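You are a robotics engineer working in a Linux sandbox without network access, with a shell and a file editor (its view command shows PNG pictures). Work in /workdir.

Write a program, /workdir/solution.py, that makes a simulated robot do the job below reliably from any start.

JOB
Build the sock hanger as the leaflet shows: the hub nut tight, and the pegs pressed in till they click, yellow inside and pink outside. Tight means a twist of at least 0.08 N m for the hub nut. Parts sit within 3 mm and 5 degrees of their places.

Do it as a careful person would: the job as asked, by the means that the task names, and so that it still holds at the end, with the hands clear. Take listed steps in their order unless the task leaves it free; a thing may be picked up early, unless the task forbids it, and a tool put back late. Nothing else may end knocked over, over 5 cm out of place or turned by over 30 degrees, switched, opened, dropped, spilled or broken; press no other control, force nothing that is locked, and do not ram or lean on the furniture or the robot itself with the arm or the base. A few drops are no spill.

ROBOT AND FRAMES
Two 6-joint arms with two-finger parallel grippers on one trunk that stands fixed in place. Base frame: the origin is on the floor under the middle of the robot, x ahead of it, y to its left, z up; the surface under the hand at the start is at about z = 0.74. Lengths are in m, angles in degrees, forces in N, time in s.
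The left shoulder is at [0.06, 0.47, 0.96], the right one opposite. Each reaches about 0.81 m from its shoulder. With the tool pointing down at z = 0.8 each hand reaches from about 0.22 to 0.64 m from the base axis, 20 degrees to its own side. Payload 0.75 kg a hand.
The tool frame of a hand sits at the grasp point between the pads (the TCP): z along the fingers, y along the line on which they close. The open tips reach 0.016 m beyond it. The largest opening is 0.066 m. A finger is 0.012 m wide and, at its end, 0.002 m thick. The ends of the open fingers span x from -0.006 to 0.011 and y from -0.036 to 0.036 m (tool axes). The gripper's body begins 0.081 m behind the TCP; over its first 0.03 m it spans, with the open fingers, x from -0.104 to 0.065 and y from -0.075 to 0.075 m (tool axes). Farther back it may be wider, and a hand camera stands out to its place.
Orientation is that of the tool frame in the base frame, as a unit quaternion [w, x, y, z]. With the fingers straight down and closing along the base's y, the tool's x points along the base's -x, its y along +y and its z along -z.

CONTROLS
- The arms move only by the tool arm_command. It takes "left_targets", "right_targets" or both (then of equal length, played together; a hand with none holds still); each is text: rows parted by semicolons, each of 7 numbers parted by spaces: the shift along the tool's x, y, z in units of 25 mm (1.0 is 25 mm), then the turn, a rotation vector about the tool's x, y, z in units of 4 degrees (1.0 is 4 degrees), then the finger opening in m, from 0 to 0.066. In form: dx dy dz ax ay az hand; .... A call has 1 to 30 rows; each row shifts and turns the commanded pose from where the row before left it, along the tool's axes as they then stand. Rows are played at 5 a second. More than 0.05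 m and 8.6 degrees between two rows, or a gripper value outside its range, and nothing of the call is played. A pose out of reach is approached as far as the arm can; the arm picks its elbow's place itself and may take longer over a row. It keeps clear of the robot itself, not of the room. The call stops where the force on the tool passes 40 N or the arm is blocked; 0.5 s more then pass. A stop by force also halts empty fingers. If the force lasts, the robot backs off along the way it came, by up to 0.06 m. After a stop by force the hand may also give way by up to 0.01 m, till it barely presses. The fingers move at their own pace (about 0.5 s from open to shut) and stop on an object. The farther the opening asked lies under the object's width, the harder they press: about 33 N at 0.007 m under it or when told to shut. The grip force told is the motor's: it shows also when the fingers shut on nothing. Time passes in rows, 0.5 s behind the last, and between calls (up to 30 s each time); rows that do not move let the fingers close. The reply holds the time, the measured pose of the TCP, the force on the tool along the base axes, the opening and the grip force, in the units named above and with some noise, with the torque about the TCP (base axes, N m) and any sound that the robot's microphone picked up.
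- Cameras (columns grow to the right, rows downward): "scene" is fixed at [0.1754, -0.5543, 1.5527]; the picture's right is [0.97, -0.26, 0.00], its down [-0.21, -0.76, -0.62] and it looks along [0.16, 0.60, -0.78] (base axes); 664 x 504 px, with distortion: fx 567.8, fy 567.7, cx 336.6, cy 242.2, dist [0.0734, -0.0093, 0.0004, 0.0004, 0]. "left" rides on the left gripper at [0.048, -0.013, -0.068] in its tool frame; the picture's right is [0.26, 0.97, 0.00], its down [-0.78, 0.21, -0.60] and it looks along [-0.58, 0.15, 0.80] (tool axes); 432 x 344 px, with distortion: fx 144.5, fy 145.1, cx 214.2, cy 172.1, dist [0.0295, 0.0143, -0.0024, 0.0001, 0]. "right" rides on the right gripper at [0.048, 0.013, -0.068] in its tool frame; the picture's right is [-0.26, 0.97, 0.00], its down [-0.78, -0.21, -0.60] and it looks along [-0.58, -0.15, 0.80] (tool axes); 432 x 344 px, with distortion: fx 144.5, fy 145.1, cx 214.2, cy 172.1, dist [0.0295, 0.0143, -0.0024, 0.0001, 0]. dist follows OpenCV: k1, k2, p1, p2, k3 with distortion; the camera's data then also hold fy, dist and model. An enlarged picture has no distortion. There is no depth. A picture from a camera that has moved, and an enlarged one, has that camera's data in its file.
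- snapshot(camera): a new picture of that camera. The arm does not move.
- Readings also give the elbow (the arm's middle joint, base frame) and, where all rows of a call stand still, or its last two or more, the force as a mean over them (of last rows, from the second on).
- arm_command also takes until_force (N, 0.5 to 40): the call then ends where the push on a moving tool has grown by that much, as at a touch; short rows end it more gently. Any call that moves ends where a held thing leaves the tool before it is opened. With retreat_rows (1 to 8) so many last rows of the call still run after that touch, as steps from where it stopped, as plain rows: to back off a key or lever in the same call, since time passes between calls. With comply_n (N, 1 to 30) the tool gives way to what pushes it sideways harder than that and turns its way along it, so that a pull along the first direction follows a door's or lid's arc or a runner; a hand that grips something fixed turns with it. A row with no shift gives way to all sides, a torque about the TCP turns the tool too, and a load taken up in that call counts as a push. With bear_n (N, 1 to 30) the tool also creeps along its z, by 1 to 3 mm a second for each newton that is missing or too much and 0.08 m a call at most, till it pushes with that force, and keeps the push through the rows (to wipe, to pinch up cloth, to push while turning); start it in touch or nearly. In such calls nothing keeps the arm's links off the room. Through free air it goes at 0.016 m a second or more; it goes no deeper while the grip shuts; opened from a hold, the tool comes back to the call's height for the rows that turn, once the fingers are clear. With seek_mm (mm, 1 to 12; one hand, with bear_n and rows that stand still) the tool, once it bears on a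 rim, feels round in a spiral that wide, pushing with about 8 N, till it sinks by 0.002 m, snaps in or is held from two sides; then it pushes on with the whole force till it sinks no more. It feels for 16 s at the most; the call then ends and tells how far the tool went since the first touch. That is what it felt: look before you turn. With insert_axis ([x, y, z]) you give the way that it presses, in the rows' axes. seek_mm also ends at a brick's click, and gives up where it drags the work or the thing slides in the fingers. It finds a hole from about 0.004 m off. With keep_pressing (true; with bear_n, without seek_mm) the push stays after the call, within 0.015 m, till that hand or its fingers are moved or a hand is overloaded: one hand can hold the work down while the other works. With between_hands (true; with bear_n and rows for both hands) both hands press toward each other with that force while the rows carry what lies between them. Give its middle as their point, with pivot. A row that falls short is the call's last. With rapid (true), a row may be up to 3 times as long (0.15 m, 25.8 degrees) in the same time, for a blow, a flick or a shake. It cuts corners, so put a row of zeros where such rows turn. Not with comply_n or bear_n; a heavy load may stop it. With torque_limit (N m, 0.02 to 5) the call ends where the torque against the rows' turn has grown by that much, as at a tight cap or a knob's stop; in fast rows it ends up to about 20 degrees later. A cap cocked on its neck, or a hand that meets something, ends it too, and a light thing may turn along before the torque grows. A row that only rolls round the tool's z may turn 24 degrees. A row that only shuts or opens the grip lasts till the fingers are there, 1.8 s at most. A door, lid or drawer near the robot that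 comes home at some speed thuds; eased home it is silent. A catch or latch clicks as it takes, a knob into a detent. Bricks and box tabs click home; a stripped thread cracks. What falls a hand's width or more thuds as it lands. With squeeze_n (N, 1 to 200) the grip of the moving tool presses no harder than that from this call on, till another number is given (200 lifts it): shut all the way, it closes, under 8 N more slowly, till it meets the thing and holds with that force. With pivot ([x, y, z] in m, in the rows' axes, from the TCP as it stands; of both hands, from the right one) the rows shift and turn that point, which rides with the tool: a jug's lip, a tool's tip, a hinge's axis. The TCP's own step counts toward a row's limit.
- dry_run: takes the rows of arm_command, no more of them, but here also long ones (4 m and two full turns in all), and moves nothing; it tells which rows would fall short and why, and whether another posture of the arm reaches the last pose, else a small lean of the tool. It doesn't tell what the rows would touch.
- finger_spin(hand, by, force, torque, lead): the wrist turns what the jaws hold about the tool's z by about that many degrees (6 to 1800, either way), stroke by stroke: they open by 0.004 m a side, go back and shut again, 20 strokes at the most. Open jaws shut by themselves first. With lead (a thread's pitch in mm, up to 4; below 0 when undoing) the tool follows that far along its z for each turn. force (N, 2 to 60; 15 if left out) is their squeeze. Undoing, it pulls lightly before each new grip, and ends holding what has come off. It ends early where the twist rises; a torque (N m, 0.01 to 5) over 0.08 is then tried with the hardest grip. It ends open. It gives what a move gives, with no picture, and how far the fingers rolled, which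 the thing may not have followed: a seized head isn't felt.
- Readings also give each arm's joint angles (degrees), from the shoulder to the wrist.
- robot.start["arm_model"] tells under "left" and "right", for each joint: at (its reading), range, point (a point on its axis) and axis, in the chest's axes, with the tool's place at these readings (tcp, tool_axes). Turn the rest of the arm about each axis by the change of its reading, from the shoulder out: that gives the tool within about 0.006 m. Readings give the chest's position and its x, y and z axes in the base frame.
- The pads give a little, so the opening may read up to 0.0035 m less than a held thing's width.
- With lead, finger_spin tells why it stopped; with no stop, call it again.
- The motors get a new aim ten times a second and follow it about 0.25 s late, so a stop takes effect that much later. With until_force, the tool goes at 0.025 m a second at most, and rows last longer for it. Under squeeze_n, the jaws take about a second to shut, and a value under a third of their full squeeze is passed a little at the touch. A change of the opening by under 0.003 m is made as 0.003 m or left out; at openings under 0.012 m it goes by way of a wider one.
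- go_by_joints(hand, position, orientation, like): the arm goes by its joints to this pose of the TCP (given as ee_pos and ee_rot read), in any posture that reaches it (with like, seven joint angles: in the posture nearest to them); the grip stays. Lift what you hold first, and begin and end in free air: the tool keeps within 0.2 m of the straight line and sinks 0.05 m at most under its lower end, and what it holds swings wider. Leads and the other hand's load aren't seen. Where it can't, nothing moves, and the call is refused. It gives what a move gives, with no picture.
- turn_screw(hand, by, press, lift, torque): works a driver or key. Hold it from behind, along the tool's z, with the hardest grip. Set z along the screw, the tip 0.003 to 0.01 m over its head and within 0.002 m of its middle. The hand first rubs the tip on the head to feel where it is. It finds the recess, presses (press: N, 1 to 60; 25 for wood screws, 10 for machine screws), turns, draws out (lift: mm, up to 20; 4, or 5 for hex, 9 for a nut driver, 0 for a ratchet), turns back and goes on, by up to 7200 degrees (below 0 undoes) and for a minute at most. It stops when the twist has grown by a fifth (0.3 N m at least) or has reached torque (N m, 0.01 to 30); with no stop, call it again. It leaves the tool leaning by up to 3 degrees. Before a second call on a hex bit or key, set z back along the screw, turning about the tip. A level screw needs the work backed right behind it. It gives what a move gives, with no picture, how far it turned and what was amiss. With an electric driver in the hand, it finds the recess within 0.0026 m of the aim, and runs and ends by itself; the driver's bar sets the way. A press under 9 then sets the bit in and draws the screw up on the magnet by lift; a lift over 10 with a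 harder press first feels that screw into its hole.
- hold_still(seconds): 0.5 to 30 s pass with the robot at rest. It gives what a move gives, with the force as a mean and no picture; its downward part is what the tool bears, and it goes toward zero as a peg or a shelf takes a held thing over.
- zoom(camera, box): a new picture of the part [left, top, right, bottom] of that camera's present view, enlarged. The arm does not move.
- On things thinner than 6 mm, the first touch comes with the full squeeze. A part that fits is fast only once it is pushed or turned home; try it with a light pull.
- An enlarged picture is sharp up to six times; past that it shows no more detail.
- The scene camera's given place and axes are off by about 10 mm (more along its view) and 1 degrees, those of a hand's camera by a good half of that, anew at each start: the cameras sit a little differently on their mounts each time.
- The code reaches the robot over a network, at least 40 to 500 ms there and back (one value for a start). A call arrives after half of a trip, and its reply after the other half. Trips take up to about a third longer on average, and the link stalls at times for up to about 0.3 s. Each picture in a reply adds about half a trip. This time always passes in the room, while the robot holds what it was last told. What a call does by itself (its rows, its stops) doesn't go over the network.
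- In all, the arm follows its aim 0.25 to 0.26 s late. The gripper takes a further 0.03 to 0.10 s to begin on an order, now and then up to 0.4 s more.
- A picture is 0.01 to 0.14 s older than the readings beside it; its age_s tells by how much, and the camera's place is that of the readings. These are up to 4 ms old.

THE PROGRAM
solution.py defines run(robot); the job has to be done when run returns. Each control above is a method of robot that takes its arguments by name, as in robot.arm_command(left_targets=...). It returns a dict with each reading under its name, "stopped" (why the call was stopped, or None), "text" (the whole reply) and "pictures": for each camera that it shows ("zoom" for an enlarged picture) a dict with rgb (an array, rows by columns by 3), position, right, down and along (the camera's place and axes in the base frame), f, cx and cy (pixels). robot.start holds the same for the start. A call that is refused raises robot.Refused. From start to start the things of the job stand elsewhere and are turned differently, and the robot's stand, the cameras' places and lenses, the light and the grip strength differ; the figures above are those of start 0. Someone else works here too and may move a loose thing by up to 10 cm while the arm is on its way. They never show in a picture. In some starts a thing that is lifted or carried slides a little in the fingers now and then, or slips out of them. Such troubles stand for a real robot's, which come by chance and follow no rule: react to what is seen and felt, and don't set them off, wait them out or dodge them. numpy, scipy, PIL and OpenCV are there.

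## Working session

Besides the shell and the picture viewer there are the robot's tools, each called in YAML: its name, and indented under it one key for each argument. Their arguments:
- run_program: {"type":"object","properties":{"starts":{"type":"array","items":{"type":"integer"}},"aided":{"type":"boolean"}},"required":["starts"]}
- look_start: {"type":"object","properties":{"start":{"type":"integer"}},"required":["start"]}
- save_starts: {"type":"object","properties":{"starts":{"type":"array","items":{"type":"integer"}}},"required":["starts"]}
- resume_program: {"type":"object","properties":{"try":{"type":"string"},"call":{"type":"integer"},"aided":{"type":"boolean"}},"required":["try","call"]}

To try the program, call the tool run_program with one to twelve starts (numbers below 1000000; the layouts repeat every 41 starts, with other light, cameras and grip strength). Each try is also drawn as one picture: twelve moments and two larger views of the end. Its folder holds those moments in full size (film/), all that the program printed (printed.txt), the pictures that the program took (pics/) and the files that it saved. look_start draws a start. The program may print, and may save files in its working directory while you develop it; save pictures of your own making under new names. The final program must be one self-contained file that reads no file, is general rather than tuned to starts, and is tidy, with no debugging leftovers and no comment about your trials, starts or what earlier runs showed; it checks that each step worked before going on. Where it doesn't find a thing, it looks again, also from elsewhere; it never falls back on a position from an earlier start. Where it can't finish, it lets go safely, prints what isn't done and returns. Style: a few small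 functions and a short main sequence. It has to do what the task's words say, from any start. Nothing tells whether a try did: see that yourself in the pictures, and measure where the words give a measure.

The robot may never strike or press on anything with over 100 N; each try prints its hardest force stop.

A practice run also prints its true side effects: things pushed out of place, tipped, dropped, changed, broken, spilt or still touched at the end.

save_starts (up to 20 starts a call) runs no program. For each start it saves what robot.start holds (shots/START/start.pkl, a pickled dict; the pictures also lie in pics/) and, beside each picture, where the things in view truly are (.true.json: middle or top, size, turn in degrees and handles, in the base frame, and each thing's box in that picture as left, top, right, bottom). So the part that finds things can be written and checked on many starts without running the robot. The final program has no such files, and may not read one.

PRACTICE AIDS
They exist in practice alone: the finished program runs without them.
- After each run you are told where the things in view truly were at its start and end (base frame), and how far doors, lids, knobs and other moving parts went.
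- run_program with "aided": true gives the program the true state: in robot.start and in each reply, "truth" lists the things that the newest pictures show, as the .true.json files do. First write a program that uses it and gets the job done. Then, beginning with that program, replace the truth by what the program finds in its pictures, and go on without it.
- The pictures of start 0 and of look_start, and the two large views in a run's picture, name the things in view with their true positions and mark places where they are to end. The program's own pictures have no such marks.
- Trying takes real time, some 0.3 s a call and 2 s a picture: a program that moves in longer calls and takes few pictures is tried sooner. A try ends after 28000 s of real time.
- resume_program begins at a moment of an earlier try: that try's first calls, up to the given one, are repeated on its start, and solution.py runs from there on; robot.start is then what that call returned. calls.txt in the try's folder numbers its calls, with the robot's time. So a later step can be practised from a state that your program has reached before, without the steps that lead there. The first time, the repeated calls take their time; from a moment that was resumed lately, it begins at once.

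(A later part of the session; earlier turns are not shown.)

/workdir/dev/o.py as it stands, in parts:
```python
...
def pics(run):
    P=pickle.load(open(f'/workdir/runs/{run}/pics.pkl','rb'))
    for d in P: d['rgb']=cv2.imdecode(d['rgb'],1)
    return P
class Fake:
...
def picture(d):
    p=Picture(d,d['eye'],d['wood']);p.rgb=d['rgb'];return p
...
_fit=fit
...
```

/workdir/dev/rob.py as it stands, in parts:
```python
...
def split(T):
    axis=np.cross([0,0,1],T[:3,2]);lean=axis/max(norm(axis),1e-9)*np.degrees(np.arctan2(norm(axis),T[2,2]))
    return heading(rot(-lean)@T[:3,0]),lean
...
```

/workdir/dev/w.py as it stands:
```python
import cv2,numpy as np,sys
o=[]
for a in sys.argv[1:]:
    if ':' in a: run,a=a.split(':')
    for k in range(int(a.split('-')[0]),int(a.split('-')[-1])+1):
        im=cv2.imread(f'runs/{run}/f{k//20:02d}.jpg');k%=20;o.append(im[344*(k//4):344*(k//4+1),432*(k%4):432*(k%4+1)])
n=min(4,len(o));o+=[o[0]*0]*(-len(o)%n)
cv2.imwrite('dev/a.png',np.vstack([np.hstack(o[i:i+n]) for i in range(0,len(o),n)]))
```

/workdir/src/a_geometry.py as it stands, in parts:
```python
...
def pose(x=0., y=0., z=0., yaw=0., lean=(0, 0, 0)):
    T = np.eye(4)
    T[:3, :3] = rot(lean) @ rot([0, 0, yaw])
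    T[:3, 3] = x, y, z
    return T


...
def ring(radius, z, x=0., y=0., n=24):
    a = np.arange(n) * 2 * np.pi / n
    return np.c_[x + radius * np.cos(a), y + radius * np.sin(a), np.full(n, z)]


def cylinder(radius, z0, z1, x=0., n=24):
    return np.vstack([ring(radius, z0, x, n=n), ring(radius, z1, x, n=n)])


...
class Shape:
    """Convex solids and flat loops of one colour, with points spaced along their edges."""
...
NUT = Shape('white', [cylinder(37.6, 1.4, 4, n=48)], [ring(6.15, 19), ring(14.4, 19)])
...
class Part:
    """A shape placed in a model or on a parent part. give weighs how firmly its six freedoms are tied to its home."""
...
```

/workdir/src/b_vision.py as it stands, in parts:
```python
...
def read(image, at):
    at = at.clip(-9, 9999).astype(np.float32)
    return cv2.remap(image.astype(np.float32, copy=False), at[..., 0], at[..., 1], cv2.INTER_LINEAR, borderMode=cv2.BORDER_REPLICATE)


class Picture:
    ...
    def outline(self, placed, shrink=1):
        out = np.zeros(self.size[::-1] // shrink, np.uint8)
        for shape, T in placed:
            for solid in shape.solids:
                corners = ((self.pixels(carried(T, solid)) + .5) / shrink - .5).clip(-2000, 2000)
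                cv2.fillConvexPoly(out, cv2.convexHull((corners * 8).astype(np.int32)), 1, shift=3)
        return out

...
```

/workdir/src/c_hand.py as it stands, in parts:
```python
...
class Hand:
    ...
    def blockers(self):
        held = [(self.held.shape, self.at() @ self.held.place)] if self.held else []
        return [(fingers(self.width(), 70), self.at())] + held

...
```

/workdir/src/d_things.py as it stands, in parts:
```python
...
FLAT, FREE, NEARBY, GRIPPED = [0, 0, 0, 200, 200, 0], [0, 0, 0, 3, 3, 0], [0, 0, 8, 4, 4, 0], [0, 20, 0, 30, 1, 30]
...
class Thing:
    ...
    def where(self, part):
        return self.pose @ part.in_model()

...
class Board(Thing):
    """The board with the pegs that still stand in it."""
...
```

View /workdir/dev/a.png

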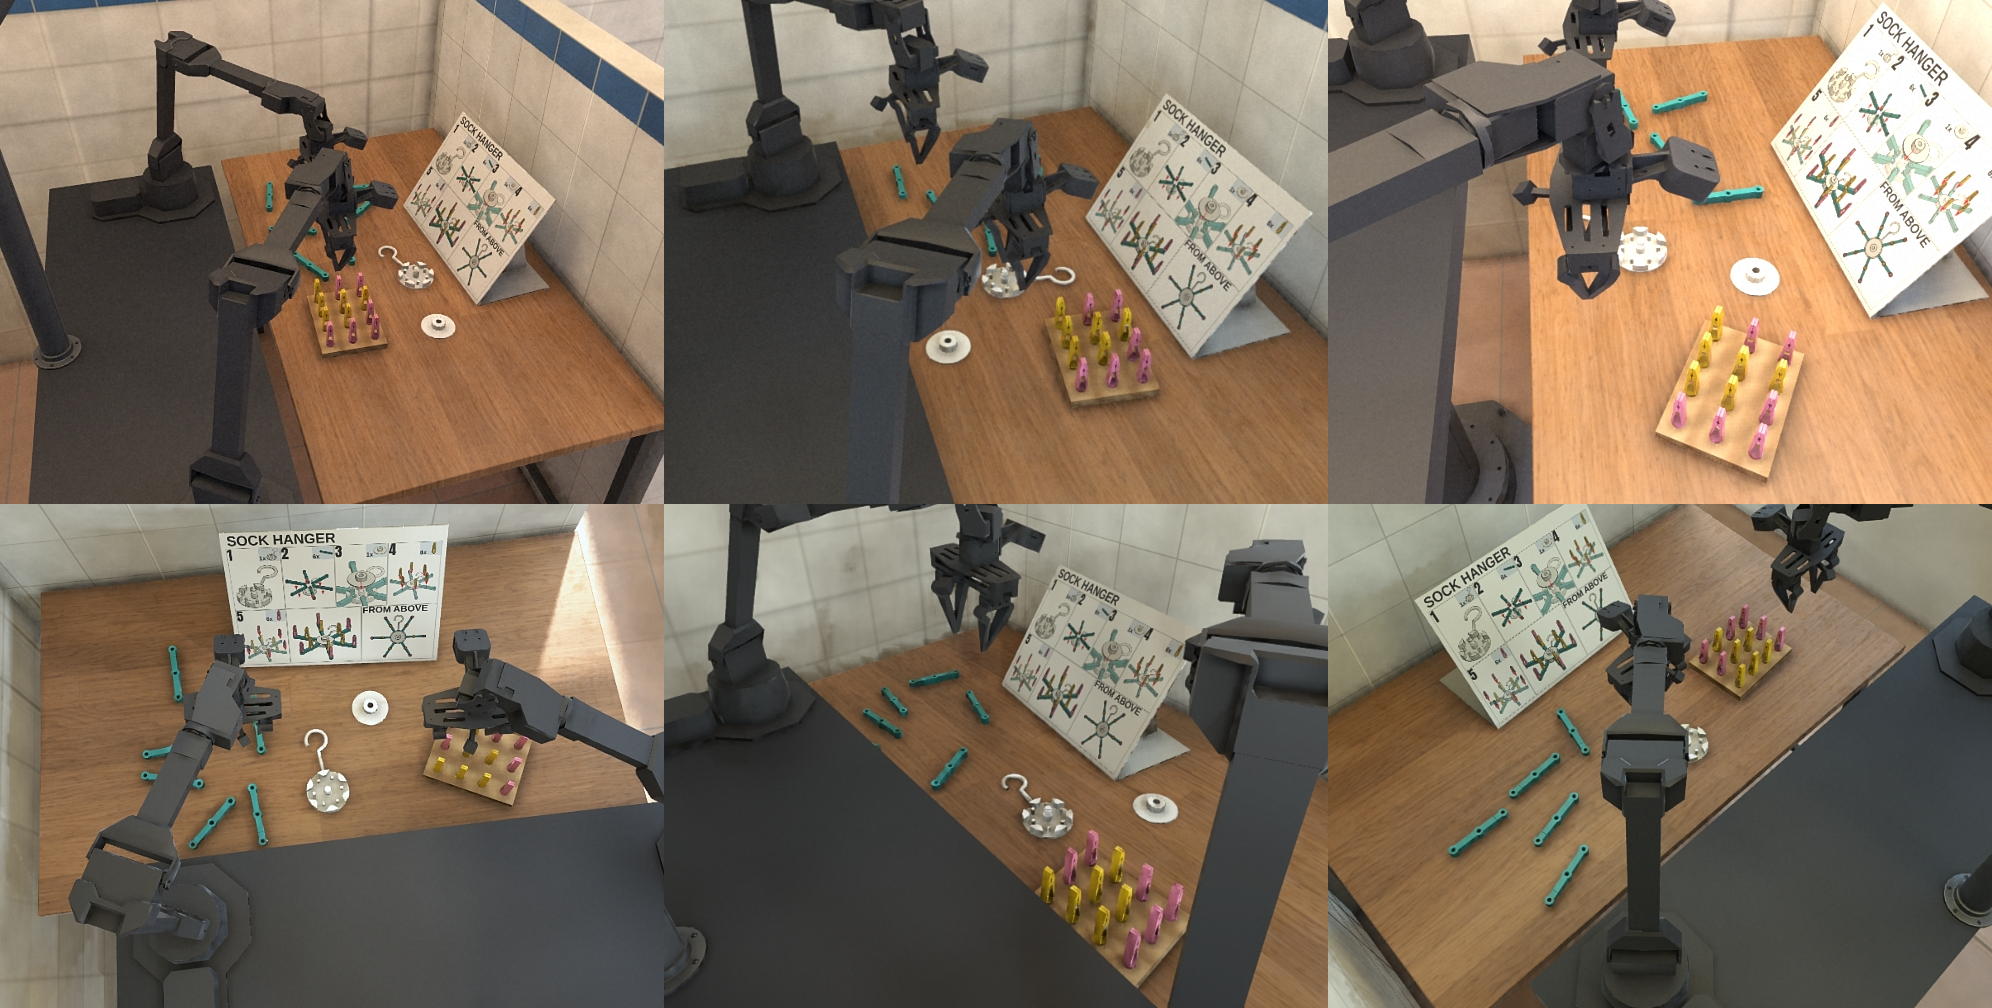

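```bash
cd /workdir; grep -n "nut" runs/035_start10/log.txt | head -30 | cut -c1-200; grep -n "inspect peg board" runs/035_start{34,10,6,19,24}/log.txt | cut -c1-160; grep -n -A12 "== start_nut" runs/035_start10/log.txt | head -50 | cut -c1-200
```

```text
3: inspect nut f10 t90 [620. -35.] False q0.54 
4: inspect nut f12 t98 [255. 590.] False q0.18 
5: inspect nut f14 t104 [770.  75.] False q0.25 
6: inspect nut f16 t107 [625. 150.] False q0.47 
7: inspect nut f18 t136 [620. -35.] True q0.56 right [610.9 -25.1 738.7] 1 
81:== start_nut call 524 t674
82: inspect nut f151 t684 [610.9 -25.1] True q0.55 right [610.6 -24.3 738.6] -1 
83:the nut is out of reach; trying again
84:== start_nut call 530 t684
86: inspect nut f156 t706 [610.6 -24.3] True q0.59 right [610.5 -24.4 738.6] 1 
87:the nut is out of reach; trying again
88:== start_nut call 542 t706
90: inspect nut f161 t728 [610.5 -24.4] True q0.55 right [610.7 -24.5 738.3] 2 
91:the nut is out of reach; trying again
92:== start_nut call 554 t728
94: inspect nut f166 t749 [610.7 -24.5] False q0.60 
95: inspect nut f168 t780 [625. -40.] True q0.57 right [610.2 -24.5 738.2] -3 
96:  hover f170 t792 right nut q0.55 lean 40 stretch 591 off [-0.3  0.4  1.3]
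97:the fingers missed the nut; trying again
98:== start_nut call 605 t800
100: inspect nut f175 t822 [616.7 -28.4] False q0.58 
101: inspect nut f177 t852 [655. -50.] False q0.58 
102: inspect nut f179 t861 [775.  75.] False q0.24 
103: inspect nut f181 t867 [255. 585.] False q0.13 
104: inspect nut f183 t875 [760. -95.] False q0.23 
105: inspect nut f185 t908 [655. -45.] False q0.53 
106: inspect nut f187 t917 [755.  85.] False q0.25 
107: inspect nut f189 t923 [250. 560.] False q0.15 
108: inspect nut f191 t929 [735. 150.] False q0.35 
109: inspect nut f193 t956 [655. -45.] False q0.56 
runs/035_start34/log.txt:2: inspect peg board f10 t98 [ 295.  -162.5] True q0.89 right [ 295.9 -223.5  737.2] 161 
runs/035_start34/log.txt:116: inspect peg board f192 t1199 [ 295.9 -223.5] True q0.89 right [ 295.6 -223.8  737.1] 161 
runs/035_start10/log.txt:2: inspect peg board f8 t56 [ 550. -205.] True q0.85 right [ 531.8 -221.3  739. ] 152 
runs/035_start6/log.txt:2: inspect peg board f12 t93 [ 545. -350.] True q0.87 right [ 530.7 -352.6  739.2] 175 
runs/035_start6/log.txt:173: inspect peg board f260 t1854 [ 536.6 -363.8] True q0.85 right [ 533.5 -353.6  739.1] 175 
runs/035_start6/log.txt:177: inspect peg board f265 t1876 [ 533.5 -353.6] True q0.88 right [ 534.3 -353.6  738.8] 175 
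runs/035_start6/log.txt:181: inspect peg board f270 t1898 [ 534.3 -353.6] True q0.87 right [ 534.3 -353.7  738.9] 175 
runs/035_start6/log.txt:185: inspect peg board f275 t1920 [ 534.3 -353.7] True q0.88 right [ 534.4 -353.8  739.1] 175 
runs/035_start6/log.txt:189: inspect peg board f280 t1942 [ 534.4 -353.8] True q0.87 right [ 534.3 -353.6  738.9] 175 
runs/035_start6/log.txt:193: inspect peg board f285 t1965 [ 534.3 -353.6] True q0.88 right [ 534.2 -353.6  738.7] 175 
runs/035_start6/log.txt:197: inspect peg board f290 t1986 [ 534.2 -353.6] True q0.87 right [ 534.2 -353.6  738.9] 175 
runs/035_start19/log.txt:3: inspect peg board f10 t94 [ 360. -355.] True q0.86 right [ 356.8 -299.6  740.4] -25 
runs/035_start19/log.txt:243: inspect peg board f360 t2114 [ 367.  -288.3] True q0.88 right [ 373.  -294.6  739.4] -26 
runs/035_start24/log.txt:3: inspect peg board f10 t61 [ 315. -420.] True q0.88 right [ 333.9 -364.6  741.6] 150 
runs/035_start24/log.txt:121: inspect peg board f193 t1062 [ 333.9 -364.6] True q0.90 right [ 333.6 -364.5  741.5] 150 
81:== start_nut call 524 t674
82- inspect nut f151 t684 [610.9 -25.1] True q0.55 right [610.6 -24.3 738.6] -1 
83-the nut is out of reach; trying again
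84:== start_nut call 530 t684
85- inspect hub f154 t696 [438.1 164.8] True q0.77 left [438.2 164.8 738.5] 142 [-0.5 -1.4 -2.  -0.4  0.3  0.5]
86- inspect nut f156 t706 [610.6 -24.3] True q0.59 right [610.5 -24.4 738.6] 1 
87-the nut is out of reach; trying again
88:== start_nut call 542 t706
89- inspect hub f159 t718 [438.2 164.8] True q0.76 left [437.6 164.8 738.3] 142 [-0.5 -1.5 -2.  -0.4  0.2  0.5]
90- inspect nut f161 t728 [610.5 -24.4] True q0.55 right [610.7 -24.5 738.3] 2 
91-the nut is out of reach; trying again
92:== start_nut call 554 t728
93- inspect hub f164 t740 [437.6 164.8] True q0.77 left [438.1 164.8 738.7] 142 [-0.6 -1.5 -2.  -0.5  0.1  0.4]
94- inspect nut f166 t749 [610.7 -24.5] False q0.60 
95- inspect nut f168 t780 [625. -40.] True q0.57 right [610.2 -24.5 738.2] -3 
96-  hover f170 t792 right nut q0.55 lean 40 stretch 591 off [-0.3  0.4  1.3]
97-the fingers missed the nut; trying again
98:== start_nut call 605 t800
99- inspect hub f173 t813 [438.1 164.8] True q0.77 left [437.8 164.8 738.3] 142 [-0.5 -1.5 -2.  -0.4  0.2  0.5]
100- inspect nut f175 t822 [616.7 -28.4] False q0.58 
101- inspect nut f177 t852 [655. -50.] False q0.58 
102- inspect nut f179 t861 [775.  75.] False q0.24 
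103- inspect nut f181 t867 [255. 585.] False q0.13 
104- inspect nut f183 t875 [760. -95.] False q0.23 
105- inspect nut f185 t908 [655. -45.] False q0.53 
106- inspect nut f187 t917 [755.  85.] False q0.25 
107- inspect nut f189 t923 [250. 560.] False q0.15 
108- inspect nut f191 t929 [735. 150.] False q0.35 
109- inspect nut f193 t956 [655. -45.] False q0.56 
110- inspect nut f195 t965 [725. 135.] False q0.36 
--
114:== start_nut call 717 t979
115- inspect hub f202 t991 [437.8 164.8] True q0.77 left [438.2 164.7 738.5] 142 [-0.5 -1.4 -2.  -0.4  0.2  0.5]
116- inspect nut f204 t999 [616.7 -28.4] False q0.56 
117- inspect nut f206 t1030 [625. -25.] False q0.51 
118- inspect nut f208 t1039 [730. 280.] False q0.41 
119- inspect nut f210 t1045 [250. 580.] False q0.24 
120- inspect nut f212 t1052 [755. -95.] False q0.30 
121- inspect nut f214 t1084 [655. -45.] False q0.60 
122- inspect nut f216 t1092 [245. 580.] False q0.21 
123- inspect nut f218 t1097 [730. 275.] False q0.42 
124- inspect nut f220 t1101 [770.  85.] False q0.25 
125- inspect nut f222 t1127 [650. -45.] False q0.60 
126- inspect nut f224 t1136 [725. 135.] False q0.35 
--
130:== start_nut call 828 t1145
131- inspect hub f231 t1154 [438.2 164.7] True q0.77 left [437.7 164.8 738.6] 142 [-0.5 -1.5 -2.  -0.4  0.2  0.5]
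132- inspect nut f233 t1162 [616.7 -28.4] False q0.59 
133- inspect nut f235 t1192 [655. -45.] False q0.59 
134- inspect nut f237 t1202 [775.  70.] False q0.25 
```

```bash
cd /workdir; python dev/w.py 035_start10:9 16-17 167-169 035_start34:9 191 035_start6:11 259 035_start19:9 035_start24:9
```

```text
(no output)
```

View /workdir/dev/a.png

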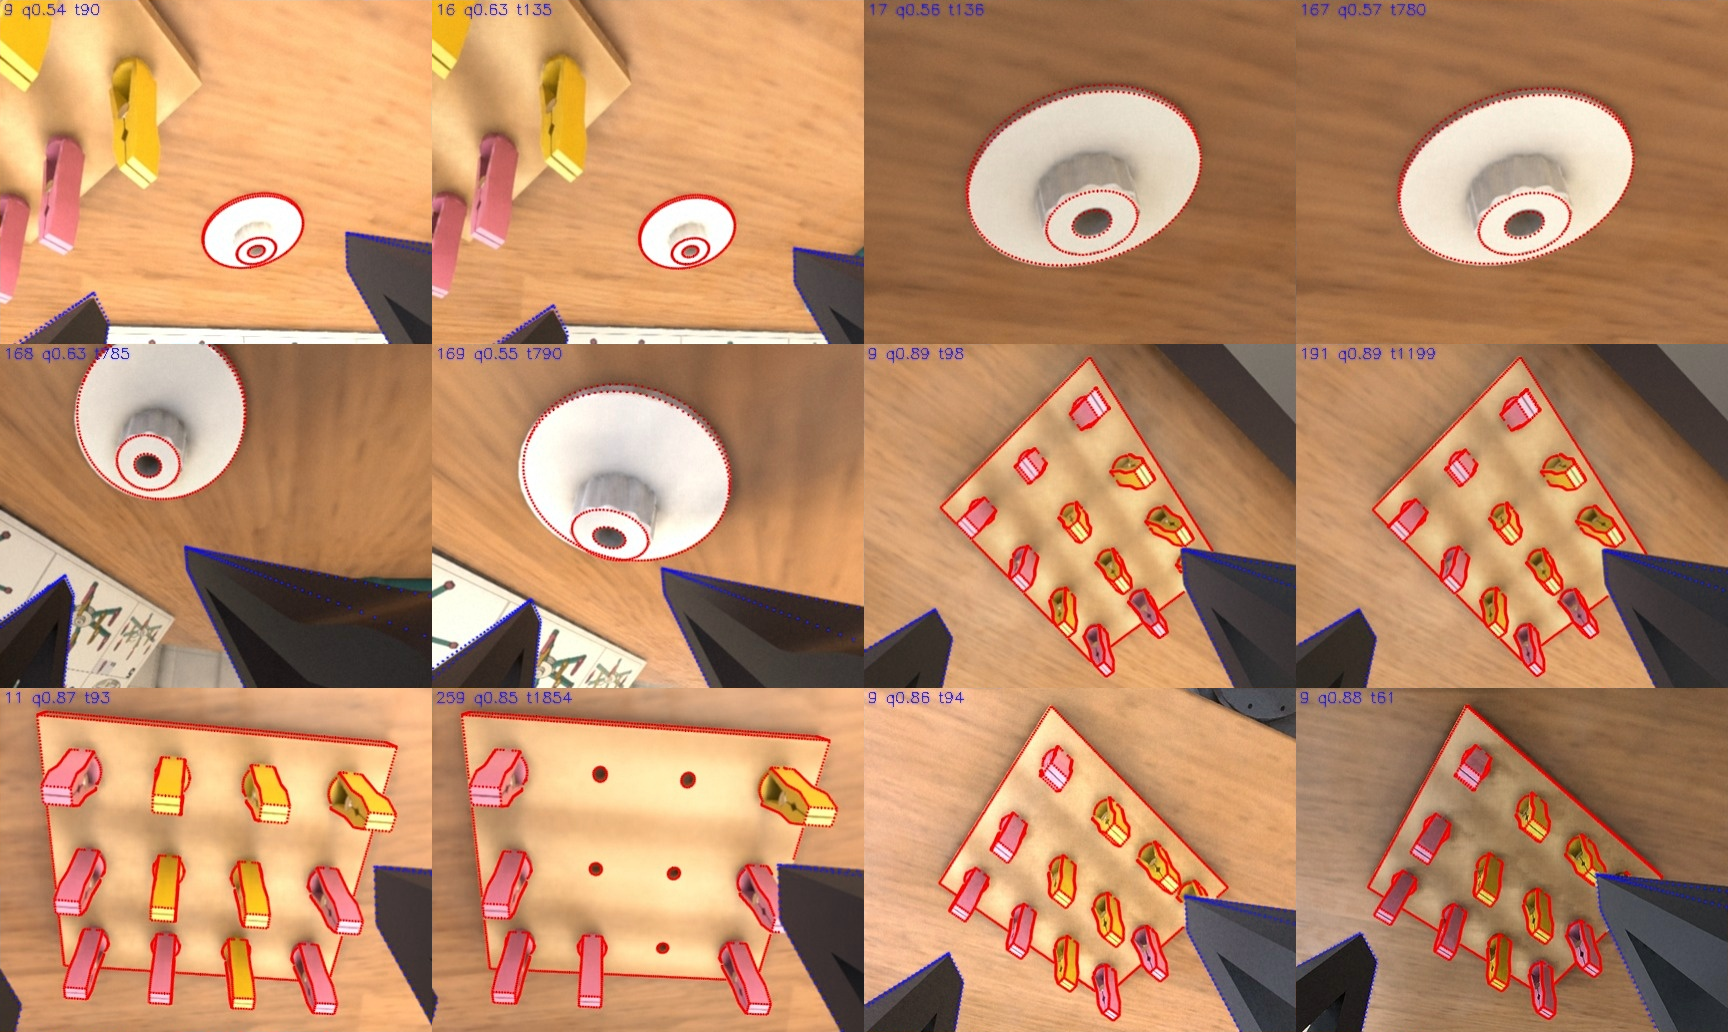

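```bash
cd /workdir; cat > dev/x2.py <<'EOF'
exec(open('/workdir/dev/o.py').read())
import re
M=dict(A=NUT,
 B=Shape('white',[cylinder(37.6,1.4,4,n=48),cylinder(14.8,4,19)],[ring(6.15,19)]),
 C=Shape('white',[cylinder(37.6,3,3.6,n=48)],[ring(6.15,19),ring(14.4,19)]),
 D=Shape('white',[cylinder(37.6,3,3.6,n=48),cylinder(14.8,3.6,19)],[ring(6.15,19)]),
 E=Shape('white',[cylinder(37.6,3,3.6,n=48)],[ring(6.15,19)]))
for run in sorted(glob.glob('runs/035_*')):
    run=run[5:]; P=pics(run); k=0
    for l in open(f'runs/{run}/log.txt'):
        m=re.match(r' inspect nut f(\d+) t\d+ \[(.*?)\] (\w+) q([\d.]+)',l)
        if not m: continue
        k+=1
        if k>9: break
        d=[p for p in P if p['frame']<int(m[1])][-1]; pic=picture(d); h=Fake(d)
        T0=pose(*map(float,m[2].split()),740); out=[]
        T0,q=_fit(pic,[Part(NUT)],[T0],h.blockers(),35,FLAT,None,150)
        for n,s in M.items():
            T,q=_fit(pic,[Part(s)],[T0],h.blockers(),0,FLAT,None,150); out.append('%s %.2f z%.0f'%(n,q,T[2,3]))
        body=pic.outline([(NUT,inv(pic.eye)@T0)])>0
        print(run,m[1],m[2],m[3],m[4],*out,'white %.2f'%pic.masks['white'][body].mean())
EOF
python dev/x2.py 2>&1 | grep -v Warn
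```

```text
035_start0 16 235. -45. True 0.78 A 0.78 z735 B 0.68 z735 C 0.84 z735 D 0.81 z735 E 0.91 z735 white 0.97
035_start10 10 620. -35. False 0.54 A 0.56 z740 B 0.54 z740 C 0.70 z741 D 0.67 z741 E 0.92 z741 white 0.96
035_start10 12 255. 590. False 0.18 A 0.18 z739 B 0.19 z739 C 0.15 z739 D 0.17 z739 E 0.23 z737 white 0.00
035_start10 14 770.  75. False 0.25 A 0.24 z762 B 0.25 z762 C 0.26 z763 D 0.28 z763 E 0.27 z763 white 0.93
035_start10 16 625. 150. False 0.47 A 0.28 z739 B 0.27 z738 C 0.26 z740 D 0.26 z739 E 0.20 z740 white 0.03
035_start10 18 620. -35. True 0.56 A 0.57 z739 B 0.58 z738 C 0.56 z739 D 0.53 z738 E 0.59 z740 white 0.95
035_start10 151 610.9 -25.1 True 0.55 A 0.55 z739 B 0.59 z738 C 0.55 z739 D 0.56 z739 E 0.60 z740 white 0.95
035_start10 156 610.6 -24.3 True 0.59 A 0.59 z739 B 0.62 z738 C 0.53 z739 D 0.55 z738 E 0.63 z740 white 0.96
035_start10 161 610.5 -24.4 True 0.55 A 0.54 z738 B 0.60 z738 C 0.56 z739 D 0.55 z738 E 0.56 z739 white 0.96
035_start10 166 610.7 -24.5 False 0.60 A 0.61 z740 B 0.61 z740 C 0.71 z741 D 0.69 z741 E 0.93 z740 white 0.96
035_start13 10 495. -10. True 0.59 A 0.61 z748 B 0.58 z748 C 0.61 z749 D 0.58 z749 E 0.74 z749 white 0.98
035_start13 152 390.  85. True 0.74 A 0.76 z743 B 0.72 z742 C 0.74 z743 D 0.76 z743 E 0.83 z743 white 0.96
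035_start19 12  565. -265. True 0.81 A 0.81 z741 B 0.79 z741 C 0.83 z742 D 0.80 z742 E 0.90 z742 white 0.97
035_start19 132 325.  35. True 0.76 A 0.77 z742 B 0.77 z741 C 0.85 z742 D 0.77 z742 E 0.86 z742 white 0.96
035_start24 12  715. -385. False 0.35 A 0.49 z755 B 0.47 z755 C 0.46 z756 D 0.44 z756 E 0.45 z756 white 0.22
035_start24 14 400. 115. True 0.68 A 0.69 z742 B 0.69 z742 C 0.73 z743 D 0.73 z743 E 0.81 z743 white 0.97
035_start24 141 400.2 118.1 True 0.76 A 0.76 z741 B 0.67 z741 C 0.78 z742 D 0.73 z742 E 0.79 z742 white 0.97
035_start26 13 595. -55. True 0.72 A 0.73 z739 B 0.73 z739 C 0.71 z740 D 0.68 z739 E 0.82 z740 white 0.96
035_start26 120 250.   5. True 0.74 A 0.74 z740 B 0.74 z740 C 0.84 z740 D 0.83 z740 E 0.92 z740 white 0.97
035_start27 10 260.  10. True 0.75 A 0.75 z737 B 0.74 z737 C 0.82 z738 D 0.77 z738 E 0.84 z738 white 0.97
035_start27 133 260.9   5.5 True 0.83 A 0.84 z737 B 0.69 z736 C 0.86 z738 D 0.79 z738 E 0.89 z738 white 0.97
035_start30 9  515. -140. True 0.78 A 0.78 z742 B 0.78 z742 C 0.77 z743 D 0.77 z743 E 0.86 z743 white 0.98
035_start33 10 450.  85. True 0.60 A 0.59 z744 B 0.63 z744 C 0.68 z745 D 0.67 z744 E 0.74 z745 white 0.97
035_start33 139 455.8  89.9 True 0.76 A 0.74 z745 B 0.72 z745 C 0.78 z745 D 0.78 z745 E 0.87 z745 white 0.97
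035_start34 12 400. -15. True 0.76 A 0.77 z738 B 0.72 z738 C 0.80 z738 D 0.80 z738 E 0.90 z738 white 0.96
035_start34 138 399.3 -14.8 True 0.77 A 0.75 z738 B 0.72 z738 C 0.82 z738 D 0.82 z738 E 0.92 z738 white 0.96
035_start34 142 315.  30. True 0.75 A 0.73 z741 B 0.73 z741 C 0.82 z742 D 0.81 z742 E 0.90 z742 white 0.97
035_start38 11  325. -120. True 0.72 A 0.73 z742 B 0.72 z742 C 0.73 z743 D 0.72 z743 E 0.78 z743 white 0.97
035_start38 229  324.1 -119.7 True 0.76 A 0.77 z741 B 0.68 z741 C 0.80 z742 D 0.74 z742 E 0.83 z742 white 0.96
035_start38 233 285.  15. True 0.75 A 0.75 z740 B 0.73 z740 C 0.82 z741 D 0.80 z741 E 0.88 z741 white 0.96
035_start6 14  455. -165. True 0.74 A 0.74 z740 B 0.70 z740 C 0.84 z740 D 0.82 z740 E 0.92 z740 white 0.97
035_start6 130 270. -30. True 0.77 A 0.79 z744 B 0.78 z744 C 0.86 z744 D 0.84 z744 E 0.93 z744 white 0.97
```

```bash
cd /workdir; cat > dev/x3.py <<'EOF'
exec(open('/workdir/dev/o.py').read())
import re
for run in sorted(glob.glob('runs/03[45]_*')):
    run=run[5:]
    try: P=pics(run)
    except Exception as e: continue
    for l in open(f'runs/{run}/log.txt'):
        m=re.match(r' inspect peg board f(\d+) t\d+ \[(.*?)\] True q([\d.]+) \w+ \[(.*?)\] (\S+)',l)
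        if not m: continue
        d=[p for p in P if p['frame']<int(m[1])][-1]; pic=picture(d); h=Fake(d); B=Board()
        T,q=_fit(pic,B.parts,[pose(*map(float,m[4].split()),float(m[5]))],h.blockers(),0,FREE,None,150); B.pose=T
        view=inv(pic.eye); out=[]
        pegs=B.pegs(); bodies=[pic.outline([(p.shape,view@B.where(p))])>0 for p in pegs]; count=np.sum(bodies,0)
        log=np.log(pic.image+8); a,b=log[...,1]-log[...,0]-pic.wood[0],log[...,2]-log[...,1]-pic.wood[1]
        for body in bodies:
            own=body&(count==1); n=max(1,body.sum())
            out.append('%3d/%-3d'%(100*pic.masks['pink'][own].sum()/n,100*pic.masks['yellow'][own].sum()/n))
        print(run.ljust(12),'%.2f'%q,*out); break
EOF
python dev/x3.py 2>&1 | grep -v Warn
```

```text
034_start0   0.86  92/0     0/93   91/0    90/0    88/0     0/91    0/89   88/0     0/93    0/93    0/90   91/0  
034_start1   0.90  90/0     0/97    0/99    0/97   91/0     0/97    0/96   96/0    95/0    97/0     0/96   97/0  
034_start13  0.87  91/0     0/97    0/99    0/97   91/0     0/98    0/99   95/0    92/0    93/0     0/97   97/0  
034_start26  0.83  89/0     0/97    0/98    0/70   87/0     0/96    0/98   86/0    88/0    88/0     0/97   89/0  
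034_start30  0.84  93/0     0/98    0/98    0/64   95/0     0/96    0/99   96/0    97/0    95/0     0/99   98/0  
034_start34  0.85  80/0     0/83   76/0    80/0    74/0     0/83    0/77   77/0     0/8     0/75    0/69   77/0  
035_start0   0.85  90/0     0/91    0/91    0/92   88/0     0/89    0/92   82/0    91/0    92/0     0/93   92/0  
035_start10  0.82  81/0     0/85   78/0    84/0    74/0     0/80    0/77   75/0     0/80    0/75    0/66   55/0  
035_start13  0.85  92/0     0/98    0/100   0/98   91/0     0/97    0/99   96/0    94/0    93/0     0/98   76/0  
035_start19  0.86  58/0     0/79    0/83    0/31   68/0     0/79    0/90   81/0    78/0    80/0     0/85   84/0  
035_start24  0.88  95/0     0/96   91/0    93/0    93/0     0/96    0/94   92/0     0/2     0/91    0/95   91/0  
035_start26  0.85  89/0     0/96    0/98    0/97   87/0     0/95    0/98   85/0    89/0    87/0     0/97   90/0  
035_start27  0.85  94/0     0/99   94/0    94/0    91/0     0/99    0/99   91/0     0/33    0/98    0/97   90/0  
035_start30  0.88  88/0     0/94    0/99    0/98   88/0     0/96    0/96   97/0    91/0    95/0     0/95   98/0  
035_start33  0.86  92/0     0/97   90/0    89/0    87/0     0/96    0/93   86/0     0/97    0/90    0/90   91/0  
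035_start34  0.86  75/0     0/77   71/0    79/0    68/0     0/69    0/65   76/0     0/3     0/75    0/65   60/0  
035_start38  0.86  94/0     0/98    0/98    0/98   97/0     0/96    0/98   47/0    98/0    97/0     0/99   98/0  
035_start6   0.84  79/0     0/81   86/0    91/0    74/0     0/77    0/85   89/0     0/76    0/71    0/91   90/0  
```

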